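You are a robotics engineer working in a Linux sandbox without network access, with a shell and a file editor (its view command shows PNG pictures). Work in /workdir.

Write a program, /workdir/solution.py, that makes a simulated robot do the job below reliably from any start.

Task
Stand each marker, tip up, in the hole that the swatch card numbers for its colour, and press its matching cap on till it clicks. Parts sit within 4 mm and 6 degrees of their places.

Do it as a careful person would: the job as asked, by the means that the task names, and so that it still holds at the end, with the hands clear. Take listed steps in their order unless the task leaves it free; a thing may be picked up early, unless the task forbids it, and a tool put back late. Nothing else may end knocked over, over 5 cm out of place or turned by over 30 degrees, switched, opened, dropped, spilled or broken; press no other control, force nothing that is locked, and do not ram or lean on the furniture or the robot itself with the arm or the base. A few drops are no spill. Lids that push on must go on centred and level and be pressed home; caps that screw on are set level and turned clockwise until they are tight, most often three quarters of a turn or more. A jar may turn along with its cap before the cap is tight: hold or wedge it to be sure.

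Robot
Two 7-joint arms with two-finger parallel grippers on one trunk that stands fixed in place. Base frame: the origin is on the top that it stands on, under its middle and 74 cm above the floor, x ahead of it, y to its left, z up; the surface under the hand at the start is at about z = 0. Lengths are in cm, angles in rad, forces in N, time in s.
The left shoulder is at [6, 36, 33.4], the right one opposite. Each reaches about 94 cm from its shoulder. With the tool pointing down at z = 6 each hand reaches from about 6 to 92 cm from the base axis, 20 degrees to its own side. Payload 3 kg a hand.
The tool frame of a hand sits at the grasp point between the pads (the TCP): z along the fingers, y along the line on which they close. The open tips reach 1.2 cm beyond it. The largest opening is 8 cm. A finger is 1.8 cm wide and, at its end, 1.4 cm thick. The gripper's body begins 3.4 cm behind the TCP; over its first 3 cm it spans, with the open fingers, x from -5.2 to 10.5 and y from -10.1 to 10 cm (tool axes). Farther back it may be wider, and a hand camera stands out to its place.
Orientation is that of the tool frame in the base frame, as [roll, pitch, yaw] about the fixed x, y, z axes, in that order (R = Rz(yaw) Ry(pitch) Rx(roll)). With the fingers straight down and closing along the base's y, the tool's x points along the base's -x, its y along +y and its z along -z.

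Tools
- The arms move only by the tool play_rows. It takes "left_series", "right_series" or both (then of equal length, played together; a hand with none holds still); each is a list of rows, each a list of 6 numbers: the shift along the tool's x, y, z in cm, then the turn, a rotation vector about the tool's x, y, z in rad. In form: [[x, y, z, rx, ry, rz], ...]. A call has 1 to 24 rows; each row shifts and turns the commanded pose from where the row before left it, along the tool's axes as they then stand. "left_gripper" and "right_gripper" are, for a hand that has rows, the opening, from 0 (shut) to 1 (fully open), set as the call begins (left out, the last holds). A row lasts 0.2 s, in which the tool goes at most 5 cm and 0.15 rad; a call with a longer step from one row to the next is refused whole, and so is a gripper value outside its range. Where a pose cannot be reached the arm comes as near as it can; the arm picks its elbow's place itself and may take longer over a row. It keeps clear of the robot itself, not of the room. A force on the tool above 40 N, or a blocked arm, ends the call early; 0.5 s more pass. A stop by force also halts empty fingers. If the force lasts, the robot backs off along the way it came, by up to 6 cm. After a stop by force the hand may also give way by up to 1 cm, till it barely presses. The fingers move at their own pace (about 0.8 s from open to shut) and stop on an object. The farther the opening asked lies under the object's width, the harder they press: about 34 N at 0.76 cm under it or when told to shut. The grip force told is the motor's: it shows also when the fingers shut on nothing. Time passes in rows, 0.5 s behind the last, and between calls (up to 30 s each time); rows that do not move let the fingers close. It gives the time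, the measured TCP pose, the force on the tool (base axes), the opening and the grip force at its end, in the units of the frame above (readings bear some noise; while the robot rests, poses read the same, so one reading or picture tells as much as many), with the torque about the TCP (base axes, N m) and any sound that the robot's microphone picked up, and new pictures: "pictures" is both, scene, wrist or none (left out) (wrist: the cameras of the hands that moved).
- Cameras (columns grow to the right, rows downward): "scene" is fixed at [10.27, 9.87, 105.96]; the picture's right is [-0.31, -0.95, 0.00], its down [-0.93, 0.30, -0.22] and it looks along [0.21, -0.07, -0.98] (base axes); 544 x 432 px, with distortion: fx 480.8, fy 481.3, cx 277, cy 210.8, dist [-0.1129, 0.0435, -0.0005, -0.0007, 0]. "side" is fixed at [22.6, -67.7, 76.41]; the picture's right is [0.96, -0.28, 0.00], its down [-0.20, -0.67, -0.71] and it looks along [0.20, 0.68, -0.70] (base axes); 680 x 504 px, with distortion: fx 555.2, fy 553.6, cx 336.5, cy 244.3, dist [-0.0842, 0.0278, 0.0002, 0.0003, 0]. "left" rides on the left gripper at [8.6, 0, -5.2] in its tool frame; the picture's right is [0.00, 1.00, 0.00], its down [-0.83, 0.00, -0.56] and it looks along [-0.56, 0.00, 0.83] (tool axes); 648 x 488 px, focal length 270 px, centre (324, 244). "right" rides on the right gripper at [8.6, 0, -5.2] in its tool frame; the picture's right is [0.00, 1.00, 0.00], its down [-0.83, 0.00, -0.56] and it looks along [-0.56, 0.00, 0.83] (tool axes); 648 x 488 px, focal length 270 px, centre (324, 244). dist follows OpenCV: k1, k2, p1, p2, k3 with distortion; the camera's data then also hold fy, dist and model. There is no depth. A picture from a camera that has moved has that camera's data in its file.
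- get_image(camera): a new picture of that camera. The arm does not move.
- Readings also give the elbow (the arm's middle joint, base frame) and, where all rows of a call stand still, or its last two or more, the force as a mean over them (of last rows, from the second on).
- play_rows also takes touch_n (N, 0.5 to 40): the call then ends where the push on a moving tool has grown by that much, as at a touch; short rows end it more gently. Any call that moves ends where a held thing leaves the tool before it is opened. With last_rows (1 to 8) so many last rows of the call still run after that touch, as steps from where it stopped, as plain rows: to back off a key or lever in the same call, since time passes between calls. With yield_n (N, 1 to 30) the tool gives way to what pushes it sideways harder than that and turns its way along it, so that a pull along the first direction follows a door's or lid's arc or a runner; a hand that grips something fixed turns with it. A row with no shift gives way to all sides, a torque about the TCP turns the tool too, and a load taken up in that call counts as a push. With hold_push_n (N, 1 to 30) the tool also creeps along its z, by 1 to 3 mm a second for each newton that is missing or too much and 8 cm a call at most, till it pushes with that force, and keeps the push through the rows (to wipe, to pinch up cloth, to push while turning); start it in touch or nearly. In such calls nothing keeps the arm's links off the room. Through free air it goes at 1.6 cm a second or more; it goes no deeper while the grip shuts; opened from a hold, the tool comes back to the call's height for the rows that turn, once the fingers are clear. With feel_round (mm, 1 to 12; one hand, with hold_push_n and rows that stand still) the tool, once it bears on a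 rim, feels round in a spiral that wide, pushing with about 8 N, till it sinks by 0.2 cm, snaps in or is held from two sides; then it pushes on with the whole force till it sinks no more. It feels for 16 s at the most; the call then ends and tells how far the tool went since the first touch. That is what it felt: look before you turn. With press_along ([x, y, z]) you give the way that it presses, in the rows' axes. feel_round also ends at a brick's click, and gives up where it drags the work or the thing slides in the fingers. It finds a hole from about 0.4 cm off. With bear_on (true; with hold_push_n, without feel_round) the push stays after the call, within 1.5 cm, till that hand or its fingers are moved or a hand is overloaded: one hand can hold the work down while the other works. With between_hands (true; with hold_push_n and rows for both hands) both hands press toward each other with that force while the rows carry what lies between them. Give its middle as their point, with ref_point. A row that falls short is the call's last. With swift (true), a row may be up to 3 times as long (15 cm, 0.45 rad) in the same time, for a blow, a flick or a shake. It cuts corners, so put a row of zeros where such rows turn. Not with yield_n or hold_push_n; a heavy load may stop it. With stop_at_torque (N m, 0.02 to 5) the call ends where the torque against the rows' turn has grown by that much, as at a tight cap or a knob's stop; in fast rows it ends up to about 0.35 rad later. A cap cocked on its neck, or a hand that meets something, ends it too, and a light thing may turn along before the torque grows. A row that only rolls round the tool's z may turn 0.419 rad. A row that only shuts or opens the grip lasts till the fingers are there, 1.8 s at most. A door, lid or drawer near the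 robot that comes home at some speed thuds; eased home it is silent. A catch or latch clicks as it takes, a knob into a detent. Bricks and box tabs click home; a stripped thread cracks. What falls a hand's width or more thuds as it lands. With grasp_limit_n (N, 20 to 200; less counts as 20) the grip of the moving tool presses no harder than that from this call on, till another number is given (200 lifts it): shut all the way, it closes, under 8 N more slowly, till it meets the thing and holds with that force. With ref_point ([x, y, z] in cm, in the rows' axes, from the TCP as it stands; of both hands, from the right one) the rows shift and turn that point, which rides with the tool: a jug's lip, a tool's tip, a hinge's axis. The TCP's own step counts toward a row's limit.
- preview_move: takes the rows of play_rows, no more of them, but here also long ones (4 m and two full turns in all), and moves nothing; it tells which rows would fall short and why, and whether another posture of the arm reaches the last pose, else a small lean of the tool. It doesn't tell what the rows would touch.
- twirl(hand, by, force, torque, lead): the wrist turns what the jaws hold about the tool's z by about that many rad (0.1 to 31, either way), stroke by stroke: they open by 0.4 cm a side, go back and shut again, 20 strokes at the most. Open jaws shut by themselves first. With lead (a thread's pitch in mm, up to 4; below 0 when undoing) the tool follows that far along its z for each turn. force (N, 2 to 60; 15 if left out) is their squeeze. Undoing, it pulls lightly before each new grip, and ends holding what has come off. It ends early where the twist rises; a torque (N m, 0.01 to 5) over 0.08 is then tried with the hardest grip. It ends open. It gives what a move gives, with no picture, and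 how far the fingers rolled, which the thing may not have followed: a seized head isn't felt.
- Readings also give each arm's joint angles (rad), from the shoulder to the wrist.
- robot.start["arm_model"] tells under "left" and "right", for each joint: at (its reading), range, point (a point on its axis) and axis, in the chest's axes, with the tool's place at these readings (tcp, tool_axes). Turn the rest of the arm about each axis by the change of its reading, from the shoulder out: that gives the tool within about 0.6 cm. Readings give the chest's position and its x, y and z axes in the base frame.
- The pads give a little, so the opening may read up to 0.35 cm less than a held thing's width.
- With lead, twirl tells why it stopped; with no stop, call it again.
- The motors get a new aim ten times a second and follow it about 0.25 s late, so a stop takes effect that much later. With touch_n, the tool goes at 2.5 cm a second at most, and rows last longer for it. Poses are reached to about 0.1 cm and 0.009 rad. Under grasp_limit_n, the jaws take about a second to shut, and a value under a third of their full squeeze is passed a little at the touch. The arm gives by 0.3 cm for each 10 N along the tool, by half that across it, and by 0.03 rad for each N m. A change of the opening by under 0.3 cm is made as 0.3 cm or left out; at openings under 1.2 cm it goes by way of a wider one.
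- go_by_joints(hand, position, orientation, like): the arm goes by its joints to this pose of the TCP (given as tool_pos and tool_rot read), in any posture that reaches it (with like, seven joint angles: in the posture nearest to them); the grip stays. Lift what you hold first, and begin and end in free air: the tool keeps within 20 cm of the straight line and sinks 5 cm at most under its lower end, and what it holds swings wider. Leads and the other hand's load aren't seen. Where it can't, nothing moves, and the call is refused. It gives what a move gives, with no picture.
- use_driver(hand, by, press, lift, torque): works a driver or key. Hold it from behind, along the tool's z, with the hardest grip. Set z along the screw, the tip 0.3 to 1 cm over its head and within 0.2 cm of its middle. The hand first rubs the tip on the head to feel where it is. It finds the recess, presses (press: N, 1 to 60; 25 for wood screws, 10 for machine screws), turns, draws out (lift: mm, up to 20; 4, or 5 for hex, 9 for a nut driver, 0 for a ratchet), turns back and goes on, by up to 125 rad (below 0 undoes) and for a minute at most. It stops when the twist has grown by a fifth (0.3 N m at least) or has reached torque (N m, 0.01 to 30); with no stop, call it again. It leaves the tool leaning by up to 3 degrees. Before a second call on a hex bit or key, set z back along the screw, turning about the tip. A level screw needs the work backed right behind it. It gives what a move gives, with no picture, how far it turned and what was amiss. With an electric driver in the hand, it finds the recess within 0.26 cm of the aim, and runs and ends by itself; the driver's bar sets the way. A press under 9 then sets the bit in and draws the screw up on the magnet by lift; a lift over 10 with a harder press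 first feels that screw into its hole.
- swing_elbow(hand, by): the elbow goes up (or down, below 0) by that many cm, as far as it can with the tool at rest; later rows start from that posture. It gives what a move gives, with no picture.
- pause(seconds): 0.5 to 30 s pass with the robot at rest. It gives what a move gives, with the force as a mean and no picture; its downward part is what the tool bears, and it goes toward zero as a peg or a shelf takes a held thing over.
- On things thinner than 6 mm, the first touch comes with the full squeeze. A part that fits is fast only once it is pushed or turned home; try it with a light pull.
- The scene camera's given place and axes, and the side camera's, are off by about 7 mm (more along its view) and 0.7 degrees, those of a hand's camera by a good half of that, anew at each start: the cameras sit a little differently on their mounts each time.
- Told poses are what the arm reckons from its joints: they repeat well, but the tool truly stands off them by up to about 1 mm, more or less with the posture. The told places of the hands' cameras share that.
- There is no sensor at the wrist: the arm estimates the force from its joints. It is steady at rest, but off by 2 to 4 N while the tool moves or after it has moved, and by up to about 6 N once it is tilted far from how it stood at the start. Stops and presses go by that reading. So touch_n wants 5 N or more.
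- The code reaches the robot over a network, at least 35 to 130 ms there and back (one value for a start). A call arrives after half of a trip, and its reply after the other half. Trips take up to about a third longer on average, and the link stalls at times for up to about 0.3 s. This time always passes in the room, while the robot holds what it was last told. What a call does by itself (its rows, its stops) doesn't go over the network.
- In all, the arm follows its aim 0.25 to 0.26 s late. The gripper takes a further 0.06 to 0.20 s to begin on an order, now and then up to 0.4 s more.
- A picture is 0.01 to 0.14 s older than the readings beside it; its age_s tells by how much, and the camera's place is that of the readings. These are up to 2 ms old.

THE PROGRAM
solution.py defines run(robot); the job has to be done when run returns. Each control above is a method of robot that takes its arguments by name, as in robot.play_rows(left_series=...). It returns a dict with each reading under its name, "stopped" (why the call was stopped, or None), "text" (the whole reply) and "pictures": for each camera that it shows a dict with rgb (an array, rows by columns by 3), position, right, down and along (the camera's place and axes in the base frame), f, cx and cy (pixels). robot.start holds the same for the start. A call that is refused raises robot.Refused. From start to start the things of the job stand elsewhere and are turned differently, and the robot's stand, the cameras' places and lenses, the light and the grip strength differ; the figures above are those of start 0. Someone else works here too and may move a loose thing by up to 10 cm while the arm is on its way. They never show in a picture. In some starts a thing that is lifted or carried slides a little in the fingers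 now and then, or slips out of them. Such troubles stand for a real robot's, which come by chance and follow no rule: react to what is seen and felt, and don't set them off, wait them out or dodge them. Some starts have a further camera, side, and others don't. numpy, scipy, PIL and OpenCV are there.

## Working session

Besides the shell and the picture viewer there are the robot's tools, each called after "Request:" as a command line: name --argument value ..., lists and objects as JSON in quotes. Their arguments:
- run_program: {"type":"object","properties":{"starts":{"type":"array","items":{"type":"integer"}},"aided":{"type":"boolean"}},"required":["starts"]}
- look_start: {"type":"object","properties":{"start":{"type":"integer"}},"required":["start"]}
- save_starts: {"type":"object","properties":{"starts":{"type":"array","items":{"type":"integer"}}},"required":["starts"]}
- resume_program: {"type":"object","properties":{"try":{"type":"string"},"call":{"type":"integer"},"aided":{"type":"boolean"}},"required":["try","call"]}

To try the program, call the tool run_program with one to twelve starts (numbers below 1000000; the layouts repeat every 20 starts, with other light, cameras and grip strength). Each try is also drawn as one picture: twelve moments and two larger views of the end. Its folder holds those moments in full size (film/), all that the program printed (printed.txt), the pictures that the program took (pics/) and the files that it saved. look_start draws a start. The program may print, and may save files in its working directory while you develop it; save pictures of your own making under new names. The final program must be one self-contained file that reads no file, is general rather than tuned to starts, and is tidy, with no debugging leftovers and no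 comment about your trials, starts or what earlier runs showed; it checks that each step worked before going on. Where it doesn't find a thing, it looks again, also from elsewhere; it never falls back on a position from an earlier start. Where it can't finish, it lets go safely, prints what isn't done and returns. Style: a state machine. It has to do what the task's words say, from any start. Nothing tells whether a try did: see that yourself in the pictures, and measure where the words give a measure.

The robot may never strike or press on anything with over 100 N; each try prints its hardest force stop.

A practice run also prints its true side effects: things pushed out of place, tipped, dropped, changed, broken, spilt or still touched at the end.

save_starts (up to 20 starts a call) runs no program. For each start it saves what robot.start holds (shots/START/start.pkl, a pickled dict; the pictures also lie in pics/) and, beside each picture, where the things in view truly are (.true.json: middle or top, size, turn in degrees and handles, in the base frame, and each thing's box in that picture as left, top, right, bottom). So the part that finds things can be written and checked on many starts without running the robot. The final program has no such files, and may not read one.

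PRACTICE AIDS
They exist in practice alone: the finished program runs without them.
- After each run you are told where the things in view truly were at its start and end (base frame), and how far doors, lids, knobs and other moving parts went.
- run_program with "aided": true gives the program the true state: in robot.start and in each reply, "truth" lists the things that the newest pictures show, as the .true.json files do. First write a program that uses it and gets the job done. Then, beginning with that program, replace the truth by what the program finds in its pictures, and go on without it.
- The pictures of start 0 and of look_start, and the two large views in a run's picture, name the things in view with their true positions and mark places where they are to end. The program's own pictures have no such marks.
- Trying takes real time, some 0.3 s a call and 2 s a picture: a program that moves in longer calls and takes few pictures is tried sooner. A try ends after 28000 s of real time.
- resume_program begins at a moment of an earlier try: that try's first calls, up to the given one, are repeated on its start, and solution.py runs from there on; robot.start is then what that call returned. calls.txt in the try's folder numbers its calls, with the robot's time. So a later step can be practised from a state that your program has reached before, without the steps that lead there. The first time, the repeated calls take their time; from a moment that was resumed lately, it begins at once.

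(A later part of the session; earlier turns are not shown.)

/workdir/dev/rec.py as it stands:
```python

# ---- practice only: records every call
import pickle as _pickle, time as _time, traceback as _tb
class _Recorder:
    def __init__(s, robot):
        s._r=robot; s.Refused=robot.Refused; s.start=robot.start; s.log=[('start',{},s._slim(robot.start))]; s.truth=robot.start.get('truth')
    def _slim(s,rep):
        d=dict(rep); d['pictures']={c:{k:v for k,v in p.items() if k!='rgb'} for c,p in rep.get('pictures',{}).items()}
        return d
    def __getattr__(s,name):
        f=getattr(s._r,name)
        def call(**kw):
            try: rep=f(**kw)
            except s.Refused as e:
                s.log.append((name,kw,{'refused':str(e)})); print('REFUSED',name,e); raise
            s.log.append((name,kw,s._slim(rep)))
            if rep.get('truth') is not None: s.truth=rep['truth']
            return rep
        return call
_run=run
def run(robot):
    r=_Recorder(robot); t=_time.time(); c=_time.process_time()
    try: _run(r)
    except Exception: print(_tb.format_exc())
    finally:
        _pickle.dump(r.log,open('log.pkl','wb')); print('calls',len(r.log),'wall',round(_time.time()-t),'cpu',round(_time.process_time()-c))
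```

Request:
run_program --starts '[21,27,29,31,32,34,35,37,38,43,48,56]' --aided true

```text
start 21: the program ran to its end; ended at 1188 s after 666 calls; force stops 0; side effects: none; picture: runs/011_start21/film.png
truly, at the start (base frame, cm): broad marker middle [26.6, 19.5, 2.5], turned 90.0 degrees; broad marker middle [26.6, -16.0, 2.5], turned 90.0 degrees; broad marker middle [26.6, -25.0, 2.5], turned 90.0 degrees; broad marker middle [26.6, 28.5, 2.5], turned 90.0 degrees; broad marker middle [26.6, -20.5, 2.5], turned 90.0 degrees; broad marker middle [26.6, 15.0, 2.5], turned 90.0 degrees; broad marker middle [26.6, -29.5, 2.5], turned 90.0 degrees; broad marker middle [26.6, 24.0, 2.5], turned 90.0 degrees; marker cap middle [40.5, -15.1, 1.8], turned -142.0 degrees; marker cap middle [52.8, 30.4, 0.7], turned 173.0 degrees; marker cap middle [38.4, -11.7, 1.8], turned 82.0 degrees; marker cap middle [45.5, -11.1, 1.8], turned -27.0 degrees; marker cap middle [43.6, 32.6, 1.8], turned 123.0 degrees; marker cap middle [43.0, 14.0, 1.8], turned -68.0 degrees; marker cap middle [47.0, 0.5, 1.8], turned -3.0 degrees; marker cap middle [42.0, -11.2, 1.8], turned 2.0 degrees
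truly, at the end (base frame, cm): broad marker middle [29.6, 6.7, 8.9], turned -90.0 degrees; broad marker middle [29.7, 1.9, 8.9], turned -90.0 degrees; broad marker middle [29.8, -2.9, 8.9], turned -100.0 degrees; broad marker middle [29.7, -7.6, 8.9], turned -90.0 degrees; broad marker middle [24.6, 6.7, 8.9], turned -71.0 degrees; broad marker middle [24.7, 1.9, 8.9], turned -90.0 degrees; broad marker middle [24.8, -2.8, 8.9], turned -90.0 degrees; broad marker middle [24.7, -7.6, 8.9], turned -90.0 degrees; marker cap middle [29.6, 6.7, 14.8], turned -74.0 degrees; marker cap middle [29.7, 1.9, 14.8], turned 21.0 degrees; marker cap middle [29.8, -2.9, 14.8], turned -7.0 degrees; marker cap middle [29.7, -7.7, 14.8], turned 15.0 degrees; marker cap middle [24.6, 6.7, 14.8], turned 15.0 degrees; marker cap middle [24.7, 1.9, 14.8], turned 15.0 degrees; marker cap middle [24.8, -2.8, 14.8], turned 15.0 degrees; marker cap middle [24.7, -7.6, 14.8], turned -12.0 degrees
calls 667 wall 2340 cpu 91

start 27: the program ran to its end; ended at 886 s after 501 calls; force stops 0; side effects: none; picture: runs/011_start27/film.png
truly, at the start (base frame, cm): broad marker middle [31.6, 9.5, 2.5], turned 90.0 degrees; broad marker middle [31.7, -26.0, 2.5], turned 90.0 degrees; broad marker middle [31.7, -35.0, 2.5], turned 90.0 degrees; broad marker middle [31.6, 18.5, 2.5], turned 90.0 degrees; broad marker middle [31.7, -30.5, 2.5], turned 90.0 degrees; broad marker middle [31.6, 5.0, 2.5], turned 90.0 degrees; broad marker middle [31.7, -39.5, 2.5], turned 90.0 degrees; broad marker middle [31.6, 14.0, 2.5], turned 90.0 degrees; marker cap middle [51.8, -12.1, 1.8], turned 20.0 degrees; marker cap middle [51.6, 20.2, 1.8], turned -38.0 degrees; marker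 cap middle [50.4, 1.8, 1.8], turned 2.0 degrees; marker cap middle [53.6, -43.7, 1.4], turned -62.0 degrees; marker cap middle [46.7, 2.1, 1.8], turned 92.0 degrees; marker cap middle [42.1, -16.5, 1.8], turned 126.0 degrees; marker cap middle [47.7, -37.4, 1.8], turned -62.0 degrees; marker cap middle [45.5, -11.2, 1.8], turned -96.0 degrees
truly, at the end (base frame, cm): broad marker middle [34.6, -3.3, 8.9], turned -90.0 degrees; broad marker middle [34.6, -8.0, 8.9], turned -90.0 degrees; broad marker middle [34.8, -12.8, 8.9], turned -90.0 degrees; broad marker middle [34.6, -17.7, 8.9], turned -91.0 degrees; broad marker middle [29.6, -3.2, 8.9], turned -90.0 degrees; broad marker middle [29.7, -8.2, 8.9], turned -59.0 degrees; broad marker middle [29.8, -12.9, 8.9], turned -90.0 degrees; broad marker middle [29.6, -17.7, 8.9], turned -90.0 degrees; marker cap middle [34.6, -3.3, 14.8], turned 15.0 degrees; marker cap middle [34.6, -8.0, 14.8], turned 15.0 degrees; marker cap middle [34.8, -12.8, 14.8], turned 15.0 degrees; marker cap middle [34.6, -17.7, 14.8], turned 85.0 degrees; marker cap middle [29.6, -3.2, 14.8], turned 15.0 degrees; marker cap middle [29.7, -8.2, 14.8], turned 21.0 degrees; marker cap middle [29.8, -12.9, 14.8], turned 14.0 degrees; marker cap middle [29.6, -17.7, 14.8], turned 15.0 degrees
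calls 502 wall 1693 cpu 75

start 29: the program ran to its end; ended at 1152 s after 611 calls; force stops 0; side effects: none; picture: runs/011_start29/film.png
truly, at the start (base frame, cm): broad marker middle [26.6, 19.5, 2.5], turned 90.0 degrees; broad marker middle [26.6, -16.0, 2.5], turned 90.0 degrees; broad marker middle [26.6, -25.0, 2.5], turned 90.0 degrees; broad marker middle [26.6, 28.5, 2.5], turned 90.0 degrees; broad marker middle [26.6, -20.5, 2.5], turned 90.0 degrees; broad marker middle [26.6, 15.0, 2.5], turned 90.0 degrees; broad marker middle [26.6, -29.5, 2.5], turned 90.0 degrees; broad marker middle [26.6, 24.0, 2.5], turned 90.0 degrees; marker cap middle [46.8, 6.2, 1.8], turned 27.0 degrees; marker cap middle [46.4, 15.8, 1.8], turned 177.0 degrees; marker cap middle [42.5, 22.6, 1.8], turned 77.0 degrees; marker cap middle [44.9, -29.6, 1.8], turned 71.0 degrees; marker cap middle [43.3, 18.2, 1.8], turned -136.0 degrees; marker cap middle [48.0, 30.7, 1.6], turned -3.0 degrees; marker cap middle [41.3, -4.8, 1.8], turned -86.0 degrees; marker cap middle [45.9, -0.3, 1.8], turned -124.0 degrees
truly, at the end (base frame, cm): broad marker middle [29.7, 6.6, 8.9], turned -89.0 degrees; broad marker middle [29.7, 1.8, 8.9], turned -60.0 degrees; broad marker middle [29.7, -3.0, 8.9], turned -90.0 degrees; broad marker middle [29.7, -7.8, 8.9], turned -123.0 degrees; broad marker middle [24.8, 6.7, 8.9], turned -91.0 degrees; broad marker middle [24.7, 1.9, 8.9], turned -90.0 degrees; broad marker middle [24.7, -3.0, 8.9], turned -121.0 degrees; broad marker middle [24.6, -7.8, 8.9], turned -90.0 degrees; marker cap middle [29.7, 6.6, 14.8], turned -27.0 degrees; marker cap middle [29.7, 1.8, 14.8], turned 15.0 degrees; marker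 cap middle [29.7, -3.0, 14.8], turned 165.0 degrees; marker cap middle [29.7, -7.8, 14.8], turned 15.0 degrees; marker cap middle [24.8, 6.7, 14.8], turned 16.0 degrees; marker cap middle [24.7, 1.9, 14.8], turned 3.0 degrees; marker cap middle [24.7, -3.0, 14.8], turned 16.0 degrees; marker cap middle [24.6, -7.8, 14.8], turned 15.0 degrees
calls 612 wall 2263 cpu 90

start 31: the program ran to its end; ended at 1037 s after 570 calls; force stops 0; side effects: none; picture: runs/011_start31/film.png
truly, at the start (base frame, cm): broad marker middle [31.6, 19.5, 2.5], turned 90.0 degrees; broad marker middle [31.6, -16.0, 2.5], turned 90.0 degrees; broad marker middle [31.6, -25.0, 2.5], turned 90.0 degrees; broad marker middle [31.6, 28.5, 2.5], turned 90.0 degrees; broad marker middle [31.6, -20.5, 2.5], turned 90.0 degrees; broad marker middle [31.6, 15.0, 2.5], turned 90.0 degrees; broad marker middle [31.6, -29.5, 2.5], turned 90.0 degrees; broad marker middle [31.6, 24.0, 2.5], turned 90.0 degrees; marker cap middle [50.3, -10.8, 1.8], turned -22.0 degrees; marker cap middle [49.8, 19.4, 1.8], turned 96.0 degrees; marker cap middle [47.3, 21.9, 1.8], turned -89.0 degrees; marker cap middle [49.0, -29.9, 1.8], turned 131.0 degrees; marker cap middle [49.4, 26.5, 1.8], turned -138.0 degrees; marker cap middle [41.3, 32.0, 1.8], turned 158.0 degrees; marker cap middle [51.6, -6.8, 1.8], turned -83.0 degrees; marker cap middle [47.2, 0.5, 1.8], turned -75.0 degrees
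truly, at the end (base frame, cm): broad marker middle [34.8, 6.7, 8.9], turned -90.0 degrees; broad marker middle [34.7, 1.9, 8.9], turned -90.0 degrees; broad marker middle [34.6, -2.9, 8.9], turned -90.0 degrees; broad marker middle [34.7, -7.7, 8.9], turned -90.0 degrees; broad marker middle [29.6, 6.8, 8.9], turned -91.0 degrees; broad marker middle [29.7, 1.9, 8.9], turned -90.0 degrees; broad marker middle [29.7, -2.8, 8.9], turned -90.0 degrees; broad marker middle [29.8, -7.7, 8.9], turned -89.0 degrees; marker cap middle [34.8, 6.7, 14.8], turned -4.0 degrees; marker cap middle [34.7, 1.9, 14.8], turned 26.0 degrees; marker cap middle [34.6, -2.9, 14.8], turned 9.0 degrees; marker cap middle [34.7, -7.7, 14.8], turned 21.0 degrees; marker cap middle [29.6, 6.8, 14.8], turned 15.0 degrees; marker cap middle [29.7, 1.9, 14.8], turned 15.0 degrees; marker cap middle [29.7, -2.8, 14.8], turned 23.0 degrees; marker cap middle [29.8, -7.7, 14.8], turned 8.0 degrees
calls 571 wall 2066 cpu 80

start 32: the program ran to its end; ended at 966 s after 524 calls; force stops 0; side effects: none; picture: runs/011_start32/film.png
truly, at the start (base frame, cm): broad marker middle [31.6, 24.5, 2.5], turned 90.0 degrees; broad marker middle [31.6, -11.0, 2.5], turned 90.0 degrees; broad marker middle [31.6, -20.0, 2.5], turned 90.0 degrees; broad marker middle [31.6, 33.5, 2.5], turned 90.0 degrees; broad marker middle [31.6, -15.5, 2.5], turned 90.0 degrees; broad marker middle [31.6, 20.0, 2.5], turned 90.0 degrees; broad marker middle [31.6, -24.5, 2.5], turned 90.0 degrees; broad marker middle [31.6, 29.0, 2.5], turned 90.0 degrees; marker cap middle [49.5, -5.5, 1.8], turned -3.0 degrees; marker cap middle [50.2, 20.6, 1.8], turned 51.0 degrees; marker cap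 middle [37.4, -7.7, 1.8], turned -66.0 degrees; marker cap middle [51.0, -15.3, 1.8], turned -101.0 degrees; marker cap middle [44.8, 16.6, 1.8], turned -47.0 degrees; marker cap middle [42.8, 1.8, 1.8], turned -70.0 degrees; marker cap middle [44.3, -9.9, 1.8], turned -101.0 degrees; marker cap middle [48.7, -11.3, 1.8], turned -13.0 degrees
truly, at the end (base frame, cm): broad marker middle [34.6, 11.6, 8.9], turned -90.0 degrees; broad marker middle [34.6, 6.8, 8.9], turned -90.0 degrees; broad marker middle [34.7, 2.0, 8.9], turned -90.0 degrees; broad marker middle [34.7, -2.8, 8.9], turned -90.0 degrees; broad marker middle [29.6, 11.6, 8.9], turned -90.0 degrees; broad marker middle [29.6, 6.8, 8.9], turned -91.0 degrees; broad marker middle [29.7, 2.1, 8.9], turned -90.0 degrees; broad marker middle [29.5, -2.7, 8.9], turned -90.0 degrees; marker cap middle [34.6, 11.6, 14.8], turned 5.0 degrees; marker cap middle [34.6, 6.8, 14.8], turned 13.0 degrees; marker cap middle [34.7, 2.0, 14.8], turned 16.0 degrees; marker cap middle [34.7, -2.8, 14.8], turned -6.0 degrees; marker cap middle [29.6, 11.6, 14.8], turned 16.0 degrees; marker cap middle [29.6, 6.8, 14.8], turned 15.0 degrees; marker cap middle [29.7, 2.1, 14.8], turned 9.0 degrees; marker cap middle [29.5, -2.7, 14.8], turned 45.0 degrees
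calls 525 wall 1990 cpu 109

start 34: the program ran to its end; ended at 1201 s after 680 calls; force stops 0; side effects: none; picture: runs/011_start34/film.png
truly, at the start (base frame, cm): broad marker middle [26.6, 19.5, 2.5], turned 90.0 degrees; broad marker middle [26.7, -16.0, 2.5], turned 90.0 degrees; broad marker middle [26.7, -25.0, 2.5], turned 90.0 degrees; broad marker middle [26.6, 28.5, 2.5], turned 90.0 degrees; broad marker middle [26.7, -20.5, 2.5], turned 90.0 degrees; broad marker middle [26.6, 15.0, 2.5], turned 90.0 degrees; broad marker middle [26.7, -29.5, 2.5], turned 90.0 degrees; broad marker middle [26.6, 24.0, 2.5], turned 90.0 degrees; marker cap middle [46.3, -18.2, 1.8], turned -124.0 degrees; marker cap middle [41.2, 16.9, 1.8], turned -178.0 degrees; marker cap middle [44.6, 38.2, 0.7], turned 43.0 degrees; marker cap middle [43.3, -10.0, 1.8], turned -172.0 degrees; marker cap middle [38.5, 6.0, 1.8], turned -143.0 degrees; marker cap middle [37.2, 17.2, 1.8], turned 52.0 degrees; marker cap middle [45.6, -13.8, 1.8], turned 102.0 degrees; marker cap middle [42.0, -24.7, 1.8], turned -69.0 degrees
truly, at the end (base frame, cm): broad marker middle [29.7, 6.7, 8.9], turned -91.0 degrees; broad marker middle [29.7, 2.0, 8.9], turned -90.0 degrees; broad marker middle [29.8, -2.8, 8.9], turned -90.0 degrees; broad marker middle [29.7, -7.7, 8.9], turned -90.0 degrees; broad marker middle [24.7, 6.7, 8.9], turned -90.0 degrees; broad marker middle [24.7, 1.9, 8.9], turned -90.0 degrees; broad marker middle [24.7, -2.9, 8.9], turned -90.0 degrees; broad marker middle [24.6, -7.7, 8.9], turned -90.0 degrees; marker cap middle [29.7, 6.7, 14.8], turned 15.0 degrees; marker cap middle [29.7, 2.0, 14.8], turned -1.0 degrees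; marker cap middle [29.8, -2.8, 14.8], turned -15.0 degrees; marker cap middle [29.7, -7.7, 14.8], turned 15.0 degrees; marker cap middle [24.7, 6.7, 14.8], turned 15.0 degrees; marker cap middle [24.7, 1.9, 14.8], turned 15.0 degrees; marker cap middle [24.7, -2.9, 14.8], turned 15.0 degrees; marker cap middle [24.6, -7.7, 14.8], turned -60.0 degrees
calls 681 wall 2437 cpu 116

start 35: the program ran to its end; ended at 1067 s after 590 calls; force stops 0; side effects: none; picture: runs/011_start35/film.png
truly, at the start (base frame, cm): broad marker middle [26.6, 24.5, 2.5], turned 90.0 degrees; broad marker middle [26.6, -11.0, 2.5], turned 90.0 degrees; broad marker middle [26.6, -20.0, 2.5], turned 90.0 degrees; broad marker middle [26.6, 33.5, 2.5], turned 90.0 degrees; broad marker middle [26.6, -15.5, 2.5], turned 90.0 degrees; broad marker middle [26.6, 20.0, 2.5], turned 90.0 degrees; broad marker middle [26.6, -24.5, 2.5], turned 90.0 degrees; broad marker middle [26.6, 29.0, 2.5], turned 90.0 degrees; marker cap middle [44.5, 9.6, 1.8], turned 41.0 degrees; marker cap middle [34.4, 11.6, 1.8], turned 59.0 degrees; marker cap middle [42.5, 19.9, 1.8], turned 136.0 degrees; marker cap middle [40.8, 2.7, 1.8], turned 3.0 degrees; marker cap middle [47.5, 41.5, 0.7], turned -124.0 degrees; marker cap middle [38.8, 36.4, 1.8], turned -127.0 degrees; marker cap middle [41.9, -6.2, 1.8], turned -157.0 degrees; marker cap middle [43.2, -22.6, 1.8], turned 104.0 degrees
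truly, at the end (base frame, cm): broad marker middle [29.7, 11.6, 8.9], turned -90.0 degrees; broad marker middle [29.6, 6.9, 8.9], turned -91.0 degrees; broad marker middle [29.7, 2.1, 8.9], turned -90.0 degrees; broad marker middle [29.7, -2.8, 8.9], turned -90.0 degrees; broad marker middle [24.7, 11.6, 8.9], turned -90.0 degrees; broad marker middle [24.8, 6.8, 8.9], turned -91.0 degrees; broad marker middle [24.6, 2.1, 8.9], turned -91.0 degrees; broad marker middle [24.7, -2.8, 8.9], turned -90.0 degrees; marker cap middle [29.7, 11.6, 14.8], turned 16.0 degrees; marker cap middle [29.6, 6.9, 14.8], turned -14.0 degrees; marker cap middle [29.7, 2.1, 14.8], turned 13.0 degrees; marker cap middle [29.7, -2.8, 14.8], turned 16.0 degrees; marker cap middle [24.7, 11.6, 14.8], turned 104.0 degrees; marker cap middle [24.8, 6.8, 14.8], turned 18.0 degrees; marker cap middle [24.6, 2.1, 14.8], turned 14.0 degrees; marker cap middle [24.7, -2.8, 14.8], turned 24.0 degrees
calls 591 wall 2137 cpu 77

start 37: the program ran to its end; ended at 969 s after 533 calls; force stops 0; side effects: none; picture: runs/011_start37/film.png
truly, at the start (base frame, cm): broad marker middle [31.6, 14.5, 2.5], turned 90.0 degrees; broad marker middle [31.6, -21.0, 2.5], turned 90.0 degrees; broad marker middle [31.6, -30.0, 2.5], turned 90.0 degrees; broad marker middle [31.6, 23.5, 2.5], turned 90.0 degrees; broad marker middle [31.6, -25.5, 2.5], turned 90.0 degrees; broad marker middle [31.6, 10.0, 2.5], turned 90.0 degrees; broad marker middle [31.6, -34.5, 2.5], turned 90.0 degrees; broad marker middle [31.6, 19.0, 2.5], turned 90.0 degrees; marker cap middle [50.3, -25.4, 1.8], turned 20.0 degrees; marker cap middle [45.7, 15.1, 1.8], turned -15.0 degrees; marker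 cap middle [48.6, 20.6, 1.8], turned 107.0 degrees; marker cap middle [49.2, -30.6, 1.8], turned -52.0 degrees; marker cap middle [33.8, 30.6, 1.3], turned 14.0 degrees; marker cap middle [51.8, 25.5, 1.8], turned -112.0 degrees; marker cap middle [51.4, -7.4, 1.8], turned 26.0 degrees; marker cap middle [47.4, 1.7, 1.8], turned 42.0 degrees
truly, at the end (base frame, cm): broad marker middle [34.7, 1.7, 8.9], turned -90.0 degrees; broad marker middle [34.6, -3.1, 8.9], turned -90.0 degrees; broad marker middle [34.7, -7.8, 8.9], turned -91.0 degrees; broad marker middle [34.7, -12.7, 8.9], turned -90.0 degrees; broad marker middle [29.8, 1.8, 8.9], turned -93.0 degrees; broad marker middle [29.8, -3.0, 8.9], turned -90.0 degrees; broad marker middle [29.7, -7.8, 8.9], turned -90.0 degrees; broad marker middle [29.8, -12.7, 8.9], turned -90.0 degrees; marker cap middle [34.7, 1.7, 14.8], turned 25.0 degrees; marker cap middle [34.6, -3.1, 14.8], turned 15.0 degrees; marker cap middle [34.7, -7.8, 14.8], turned 15.0 degrees; marker cap middle [34.7, -12.7, 14.8], turned 15.0 degrees; marker cap middle [29.8, 1.8, 14.8], turned -96.0 degrees; marker cap middle [29.8, -3.0, 14.8], turned 15.0 degrees; marker cap middle [29.7, -7.8, 14.8], turned 15.0 degrees; marker cap middle [29.8, -12.7, 14.8], turned 14.0 degrees
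calls 534 wall 1952 cpu 75

start 38: the program ran to its end; ended at 963 s after 537 calls; force stops 0; side effects: none; picture: runs/011_start38/film.png
truly, at the start (base frame, cm): broad marker middle [26.6, 19.5, 2.5], turned 90.0 degrees; broad marker middle [26.6, -16.0, 2.5], turned 90.0 degrees; broad marker middle [26.6, -25.0, 2.5], turned 90.0 degrees; broad marker middle [26.6, 28.5, 2.5], turned 90.0 degrees; broad marker middle [26.6, -20.5, 2.5], turned 90.0 degrees; broad marker middle [26.6, 15.0, 2.5], turned 90.0 degrees; broad marker middle [26.6, -29.5, 2.5], turned 90.0 degrees; broad marker middle [26.6, 24.0, 2.5], turned 90.0 degrees; marker cap middle [44.5, -7.0, 1.8], turned 170.0 degrees; marker cap middle [34.8, 2.0, 1.8], turned 36.0 degrees; marker cap middle [29.7, 31.9, 1.8], turned -162.0 degrees; marker cap middle [42.6, -2.4, 1.8], turned -166.0 degrees; marker cap middle [44.9, 27.5, 1.8], turned 167.0 degrees; marker cap middle [35.5, 34.3, 1.5], turned 120.0 degrees; marker cap middle [46.1, -20.8, 1.8], turned 103.0 degrees; marker cap middle [43.4, 5.1, 1.8], turned 164.0 degrees
truly, at the end (base frame, cm): broad marker middle [29.7, 6.7, 8.9], turned -90.0 degrees; broad marker middle [29.6, 2.0, 8.9], turned -90.0 degrees; broad marker middle [29.7, -2.9, 8.9], turned -90.0 degrees; broad marker middle [29.7, -7.7, 8.9], turned -90.0 degrees; broad marker middle [24.8, 6.7, 8.9], turned -90.0 degrees; broad marker middle [24.6, 2.0, 8.9], turned -89.0 degrees; broad marker middle [24.8, -2.9, 8.9], turned -90.0 degrees; broad marker middle [24.7, -7.7, 8.9], turned -90.0 degrees; marker cap middle [29.7, 6.7, 14.8], turned 15.0 degrees; marker cap middle [29.6, 2.0, 14.8], turned 15.0 degrees; marker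 cap middle [29.7, -2.9, 14.8], turned 26.0 degrees; marker cap middle [29.7, -7.7, 14.8], turned 15.0 degrees; marker cap middle [24.8, 6.7, 14.8], turned 15.0 degrees; marker cap middle [24.6, 2.0, 14.8], turned -17.0 degrees; marker cap middle [24.8, -2.9, 14.8], turned 15.0 degrees; marker cap middle [24.7, -7.7, 14.8], turned 20.0 degrees
calls 538 wall 1966 cpu 81

start 43: the program ran to its end; ended at 1064 s after 569 calls; force stops 0; side effects: none; picture: runs/011_start43/film.png
truly, at the start (base frame, cm): broad marker middle [31.6, 24.5, 2.5], turned 90.0 degrees; broad marker middle [31.6, -11.0, 2.5], turned 90.0 degrees; broad marker middle [31.6, -20.0, 2.5], turned 90.0 degrees; broad marker middle [31.6, 33.5, 2.5], turned 90.0 degrees; broad marker middle [31.6, -15.5, 2.5], turned 90.0 degrees; broad marker middle [31.6, 20.0, 2.5], turned 90.0 degrees; broad marker middle [31.6, -24.5, 2.5], turned 90.0 degrees; broad marker middle [31.6, 29.0, 2.5], turned 90.0 degrees; marker cap middle [46.4, 2.2, 1.8], turned 30.0 degrees; marker cap middle [41.8, 31.2, 1.8], turned 11.0 degrees; marker cap middle [49.5, 37.9, 1.8], turned 156.0 degrees; marker cap middle [51.4, -20.2, 1.8], turned 160.0 degrees; marker cap middle [39.2, 5.9, 1.8], turned 25.0 degrees; marker cap middle [35.5, 41.8, 0.7], turned -105.0 degrees; marker cap middle [46.9, 5.2, 1.8], turned -89.0 degrees; marker cap middle [47.4, -16.1, 1.8], turned -37.0 degrees
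truly, at the end (base frame, cm): broad marker middle [34.7, 11.6, 8.9], turned -90.0 degrees; broad marker middle [34.6, 6.9, 8.9], turned -90.0 degrees; broad marker middle [34.7, 2.1, 8.9], turned -90.0 degrees; broad marker middle [34.6, -2.8, 8.9], turned -90.0 degrees; broad marker middle [29.7, 11.6, 8.9], turned -90.0 degrees; broad marker middle [29.7, 6.9, 8.9], turned -89.0 degrees; broad marker middle [29.7, 2.2, 8.9], turned -90.0 degrees; broad marker middle [29.6, -2.7, 8.9], turned -90.0 degrees; marker cap middle [34.7, 11.7, 14.8], turned -135.0 degrees; marker cap middle [34.6, 6.9, 14.8], turned 14.0 degrees; marker cap middle [34.7, 2.1, 14.8], turned 17.0 degrees; marker cap middle [34.6, -2.7, 14.8], turned 30.0 degrees; marker cap middle [29.7, 11.6, 14.8], turned -8.0 degrees; marker cap middle [29.7, 6.9, 14.8], turned -120.0 degrees; marker cap middle [29.7, 2.2, 14.8], turned 15.0 degrees; marker cap middle [29.6, -2.7, 14.8], turned 27.0 degrees
calls 570 wall 2070 cpu 81

start 48: the program ran to its end; ended at 885 s after 498 calls; force stops 0; side effects: none; picture: runs/011_start48/film.png
truly, at the start (base frame, cm): broad marker middle [26.6, 19.5, 2.5], turned 90.0 degrees; broad marker middle [26.7, -16.0, 2.5], turned 90.0 degrees; broad marker middle [26.7, -25.0, 2.5], turned 90.0 degrees; broad marker middle [26.6, 28.5, 2.5], turned 90.0 degrees; broad marker middle [26.7, -20.5, 2.5], turned 90.0 degrees; broad marker middle [26.6, 15.0, 2.5], turned 90.0 degrees; broad marker middle [26.7, -29.5, 2.5], turned 90.0 degrees; broad marker middle [26.6, 24.0, 2.5], turned 90.0 degrees; marker cap middle [45.6, -18.3, 1.8], turned 79.0 degrees; marker cap middle [42.1, 28.8, 1.8], turned -96.0 degrees; marker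 cap middle [36.3, 31.6, 1.8], turned -127.0 degrees; marker cap middle [44.9, -13.8, 1.8], turned -147.0 degrees; marker cap middle [43.2, 36.6, 0.7], turned -30.0 degrees; marker cap middle [35.0, 1.4, 1.8], turned -147.0 degrees; marker cap middle [42.6, -30.8, 1.8], turned -4.0 degrees; marker cap middle [43.2, -3.9, 1.8], turned 10.0 degrees
truly, at the end (base frame, cm): broad marker middle [29.6, 6.7, 8.9], turned -90.0 degrees; broad marker middle [29.6, 1.9, 8.9], turned -90.0 degrees; broad marker middle [29.7, -2.9, 8.9], turned -90.0 degrees; broad marker middle [29.7, -7.7, 8.9], turned -91.0 degrees; broad marker middle [24.6, 6.8, 8.9], turned -90.0 degrees; broad marker middle [24.6, 2.0, 8.9], turned -90.0 degrees; broad marker middle [24.7, -2.9, 8.9], turned -90.0 degrees; broad marker middle [24.8, -7.7, 8.9], turned -90.0 degrees; marker cap middle [29.6, 6.7, 14.8], turned 15.0 degrees; marker cap middle [29.6, 1.9, 14.8], turned 15.0 degrees; marker cap middle [29.7, -2.9, 14.8], turned 15.0 degrees; marker cap middle [29.7, -7.7, 14.8], turned 15.0 degrees; marker cap middle [24.6, 6.8, 14.8], turned -116.0 degrees; marker cap middle [24.6, 2.0, 14.8], turned -45.0 degrees; marker cap middle [24.7, -2.9, 14.8], turned 15.0 degrees; marker cap middle [24.8, -7.7, 14.8], turned 16.0 degrees
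calls 499 wall 1746 cpu 74

start 56: the program ran to its end; ended at 997 s after 510 calls; force stops 0; side effects: none; picture: runs/011_start56/film.png
truly, at the start (base frame, cm): broad marker middle [26.6, 19.5, 2.5], turned 90.0 degrees; broad marker middle [26.6, -16.0, 2.5], turned 90.0 degrees; broad marker middle [26.6, -25.0, 2.5], turned 90.0 degrees; broad marker middle [26.6, 28.5, 2.5], turned 90.0 degrees; broad marker middle [26.6, -20.5, 2.5], turned 90.0 degrees; broad marker middle [26.6, 15.0, 2.5], turned 90.0 degrees; broad marker middle [26.6, -29.5, 2.5], turned 90.0 degrees; broad marker middle [26.6, 24.0, 2.5], turned 90.0 degrees; marker cap middle [45.0, -1.6, 1.8], turned 102.0 degrees; marker cap middle [45.8, 33.6, 1.8], turned -146.0 degrees; marker cap middle [42.6, 19.8, 1.8], turned 74.0 degrees; marker cap middle [46.2, -30.5, 1.8], turned 76.0 degrees; marker cap middle [39.5, 35.8, 0.7], turned 111.0 degrees; marker cap middle [46.7, 24.6, 1.8], turned -98.0 degrees; marker cap middle [45.1, 7.5, 1.8], turned 126.0 degrees; marker cap middle [41.3, 3.7, 1.8], turned 130.0 degrees
truly, at the end (base frame, cm): broad marker middle [29.7, 6.7, 8.9], turned -90.0 degrees; broad marker middle [29.7, 1.9, 8.9], turned -90.0 degrees; broad marker middle [29.8, -2.9, 8.9], turned -91.0 degrees; broad marker middle [29.8, -7.8, 8.9], turned -90.0 degrees; broad marker middle [24.6, 6.7, 8.9], turned -75.0 degrees; broad marker middle [24.7, 1.9, 8.9], turned -89.0 degrees; broad marker middle [24.7, -2.9, 8.9], turned -90.0 degrees; broad marker middle [26.6, 24.0, 2.5], turned 90.0 degrees; marker cap middle [29.7, 6.7, 14.8], turned 15.0 degrees; marker cap middle [29.7, 1.9, 14.8], turned 13.0 degrees; marker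 cap middle [29.8, -2.9, 14.8], turned 14.0 degrees; marker cap middle [29.8, -7.8, 14.8], turned 15.0 degrees; marker cap middle [24.6, 6.7, 14.8], turned -106.0 degrees; marker cap middle [24.7, 1.9, 14.8], turned 15.0 degrees; marker cap middle [24.7, -2.9, 14.8], turned 15.0 degrees; marker cap middle [41.3, 3.7, 1.8], turned 130.0 degrees
Not done: the marker of hue 275 degrees is not in its place.
Not done: the cap of hue 275 degrees is not in its place.
calls 511 wall 2007 cpu 173
```

```bash
cd /workdir; ls; ls runs | tail -30; wc -l src/*; cat dev/build.sh; head -c 6000 runs/011_start56/trace.txt
```

```text
dev
pics
runs
shots
solution.py
src
start0
008_start10
008_start12
008_start13
008_start14
008_start16
008_start17
008_start19
008_start3
008_start5
008_start7
008_start8
009_start20
009_start22
009_start23
009_start24
010_start20
010_start26
010_start39
011_start21
011_start27
011_start29
011_start31
011_start32
011_start34
011_start35
011_start37
011_start38
011_start43
011_start48
011_start56
   79 src/a_basics.py
  197 src/b_arm.py
  218 src/c_view.py
  212 src/d_parts.py
  239 src/e_scene.py
  378 src/f_plan.py
  155 src/g_find.py
  443 src/h_job.py
 1921 total
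#!/bin/bash
cd /workdir; cat src/[a-z]_*.py > solution.py
if [ "$1" = dev ]; then cat dev/rec.py dev/trace.py >> solution.py; fi
python3 -c "import ast;ast.parse(open('solution.py').read())" && wc -l solution.py
  59    78 SURVEY - -> CHOOSE unsure ['mred', 'mblue', 'cviolet'] worst [27.16 -0.48  5.27] cpu 43
  59    78 CHOOSE mred -> SEARCH  cpu 0
  69   125 SEARCH mred -> CHOOSE sure True flat True at [26.65 15.06  2.49] err [ 0.05  0.06 -0.01] tilt 90/90 cpu 4
  69   125 CHOOSE mblue -> SEARCH  cpu 0
  82   150 SEARCH mblue -> CHOOSE sure True flat True at [ 26.64 -15.94   2.49] err [ 0.04  0.06 -0.01] tilt 90/90 cpu 2
  82   150 CHOOSE mred -> APPROACH left (30.2,15.1,3.5 az180 t33) open 2.8 st 10.7  cpu 3
  91   169     fit_resting mred sup 0.93 moved [-0.02 -0.02  0.  ] like 1.00 err [ 0.04  0.03 -0.01] tilt 90/90
  91   169 APPROACH mred -> PICK  cpu 0
  93   173     feel 6.0 free left [-0.01 -0.03 -0.02] F [ 0.1 -1.3  0. ]  
  95   176 PICK mred -> CARRY w 1.20  cpu 0
 100   186     fit_held mred sup 0.75 dend [-0.05  0.01  0.03] dang 0.4 err [ 0.07 -0.01 -0.02] tilt 0/0
 100   186 CARRY mred -> STAND w 1.20  cpu 1
 102   188     fit_held mred sup 0.77 dend [-0.08  0.02  0.02] dang 0.4 err [ 0.   -0.03 -0.  ] tilt 0/0
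 104   193     feel 6.0 touch left [-0.04 -0.07  0.94] F [ 0.1 -3.4  0.3]  
 106   196 STAND mred -> CONFIRM w 2.21  cpu 0
 107   196     fit_standing mred sup 0.93 end [24.66  2.04  1.73] top [24.62  1.76 16.03] err [ 0.04 -0.   -0.02] tilt 1/1
 107   196 CONFIRM mred -> CHOOSE  cpu 0
 107   196 CHOOSE morange -> APPROACH right (30.2,-20.4,3.5 az180 t33) open 2.8 st 10.7  cpu 0
 113   209     fit_resting morange sup 0.89 moved [ 0.04 -0.01  0.  ] like 0.98 err [ 0.08  0.08 -0.01] tilt 90/90
 113   209 APPROACH morange -> PICK  cpu 0
 115   213     feel 6.0 free left [0.01 0.05 0.08] F [-2.9  0.1  1. ]  
 117   216 PICK morange -> CARRY w 1.20  cpu 0
 123   228     fit_held morange sup 0.95 dend [ 0.01 -0.15  0.08] dang 1.1 err [ 0.02 -0.03 -0.01] tilt 1/1
 123   228 CARRY morange -> STAND w 1.20  cpu 0
 125   229     fit_held morange sup 0.85 dend [ 0.   -0.11  0.07] dang 0.7 err [0.01 0.03 0.03] tilt 1/1
 127   235     feel 6.0 touch left [0.12 0.06 0.35] F [-3.5  1.   1.8]  
 129   238 STAND morange -> CONFIRM w 2.22  cpu 1
 130   238     fit_standing morange sup 0.99 end [24.65  6.72  1.73] top [24.66  6.7  16.03] err [-0.15  0.01 -0.02] tilt 0/0
 130   238 CONFIRM morange -> CHOOSE  cpu 0
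 130   238 CHOOSE mpink -> APPROACH right (27.9,-29.4,3.5 az180 t40) open 2.8 st 8.4  cpu 0
 135   248     fit_resting mpink sup 0.98 moved [-0.02 -0.    0.  ] like 0.98 err [ 0.07  0.07 -0.01] tilt 90/90
 135   248 APPROACH mpink -> PICK  cpu 0
 137   252     feel 6.0 free left [ 0.01 -0.05  0.05] F [-1.1 -0.9  2.1]  
 139   254 PICK mpink -> CARRY w 1.22  cpu 0
 144   265     fit_held mpink sup 0.98 dend [ 0.03 -0.03  0.03] dang 0.5 err [ 0.09 -0.03 -0.05] tilt 1/0
 144   265 CARRY mpink -> STAND w 1.22  cpu 0
 146   266     fit_held mpink sup 0.76 dend [ 0.03 -0.    0.05] dang 0.2 err [ 0.09 -0.01  0.04] tilt 0/0
 148   272     feel 6.0 touch left [ 0.13 -0.02  0.35] F [-3.3  0.1  3. ]  
 150   275 STAND mpink -> CONFIRM w 2.30  cpu 0
 151   275     fit_standing mpink sup 0.94 end [24.66 -2.97  1.73] top [24.69 -2.97 16.03] err [-0.12  0.03 -0.02] tilt 0/0
 151   275 CONFIRM mpink -> CHOOSE  cpu 0
 151   275 CHOOSE cpink -> APPROACH left (44.3,7.0,2.7 az36 t32) open 2.5 st 3.3  cpu 5
 159   296     fit_resting cpink sup 1.00 moved [-0.13 -0.03  0.  ] like 0.68 err [-0.1   0.01 -0.03] tilt 90/90
 159   296 APPROACH cpink -> PICK  cpu 0
 161   300     feel 6.0 free left [-0.05  0.08  0.05] F [1.4 1.4 0.7]  
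 163   303 PICK cpink -> CARRY w 1.28  cpu 0
 166   308     fit_held cpink sup 0.92 dend [ 0.09 -0.02  0.01] dang 1.3 err [ 0.18  0.02 -0.2 ] tilt 1/0
 166   308 CARRY cpink -> PRESS w 1.28  cpu 0
 168   310     fit_held cpink sup 0.96 dend [ 0.03 -0.03  0.  ] dang 0.1 err [ 0.13  0.04 -0.11] tilt 1/1
 168   310     fit_standing mpink sup 0.85 end [24.66 -2.93  1.73] top [24.8  -2.97 16.03] err [-0.07  0.05 -0.02] tilt 1/0
 170   314     feel 6.0 free left [0.04 0.02 0.07] F [ 0.1 -2.7 -0.4]  
 171   315     feel 6.0 free left [-0.04 -0.06 -0.02] F [ 0.3 -2.5  0.6]  
 172   318     feel 20 touch left [ 0.08 -0.09  1.47] F [ 0.7 -3.   2.6] click 
 174   320 PRESS cpink -> CONFIRM w 2.38 click cpu 0
 175   320     fit_standing cpink sup 0.96 end [24.76 -2.91 12.48] top [24.81 -2.92 17.08] err [ 0.09 -0.02 -0.02] tilt 1/0
 175   320 CONFIRM cpink -> CHOOSE  cpu 0
 175   320 CHOOSE cred -> APPROACH left (45.5,24.9,2.6 az-10 t-15) open 2.5 st 1.2 RELAY cpu 5
 178   329     fit_resting cred sup 0.91 moved [ 0.11 -0.07  0.  ] like 0.69 err [ 0.03  0.01 -0.03] tilt 90/90
 178   329 APPROACH cred -> PICK  cpu 0
 180   333     feel 6.0 free left [0.06 0.05 0.04] F [-0.3 -2.1 -0.6]  
 182   336 PICK cred -> LAY_DOWN w 1.28  cpu 0
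 186   344     feel 6.0 touch left [0.1  0.04 0.04] F [-1.  -1.7  0.4]  
 188   347 LAY_DOWN cred -> CHOOSE w 2.27  cpu 0
 188   347 CHOOSE cred -> APPROACH left (39.4,10.4,2.7 az180 t38) open 2.5 st 3.3  cpu 3
 193   360     fit_resting cred sup 0.91 moved [-0.07  0.01  0.  ] like 1.00 err [-0.03  0.09 -0.03] tilt 90/90
 193   360 APPROACH cred -> PICK  cpu 0
 195   364     feel 6.0 free left [-0.    0.   -0.04] F [ 1.  -3.1  0. ]  
 197   366 PICK cred -> CARRY w 1.30  cpu 0
 203   378     fit_held cred sup 0.92 dend [ 0.22  0.09 -0.2 ] dang 3.7 err [ 0.2  -0.05 -0.09] tilt 4/0
 203   378 CARRY cred -> PRESS w 1.30  cpu 0
 205   380     fit_held cred sup 0.85 dend [ 0.02  0.12 -0.02] dang 0.7 err [ 0.06 -0.09 -0.01] tilt 3/4
 205   380     fit_standing mred sup 0.86 end [24.66  2.01  1.79] top [24.66  1.81 16.09] err [0.06 0.01 0.04] tilt 1/1
 207   384     feel 6.0 free left [ 0.03  0.01 -0.05] F [ 1.2 -2.1  1. ]  
 208   385     feel 6.0 free left [-0.01  0.01 -0.07] F [ 0.7 -2.9  0.9]  
 209   388     feel 20 touch left [ 0.14 -0.06  1.54] F [ 1.2 -2.6  1.8] click 
 211   390 PRESS cred -> CONFIRM w 2.38 click cpu 0
 212   390     fit_standing cred sup 0.87 end [24.72  1.91 12.5 ] top [24.75  1.86 17.1 ] err [ 0.14 -0.01 -0.  ] tilt 1/0
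 212   390 CONFIRM cred 
```

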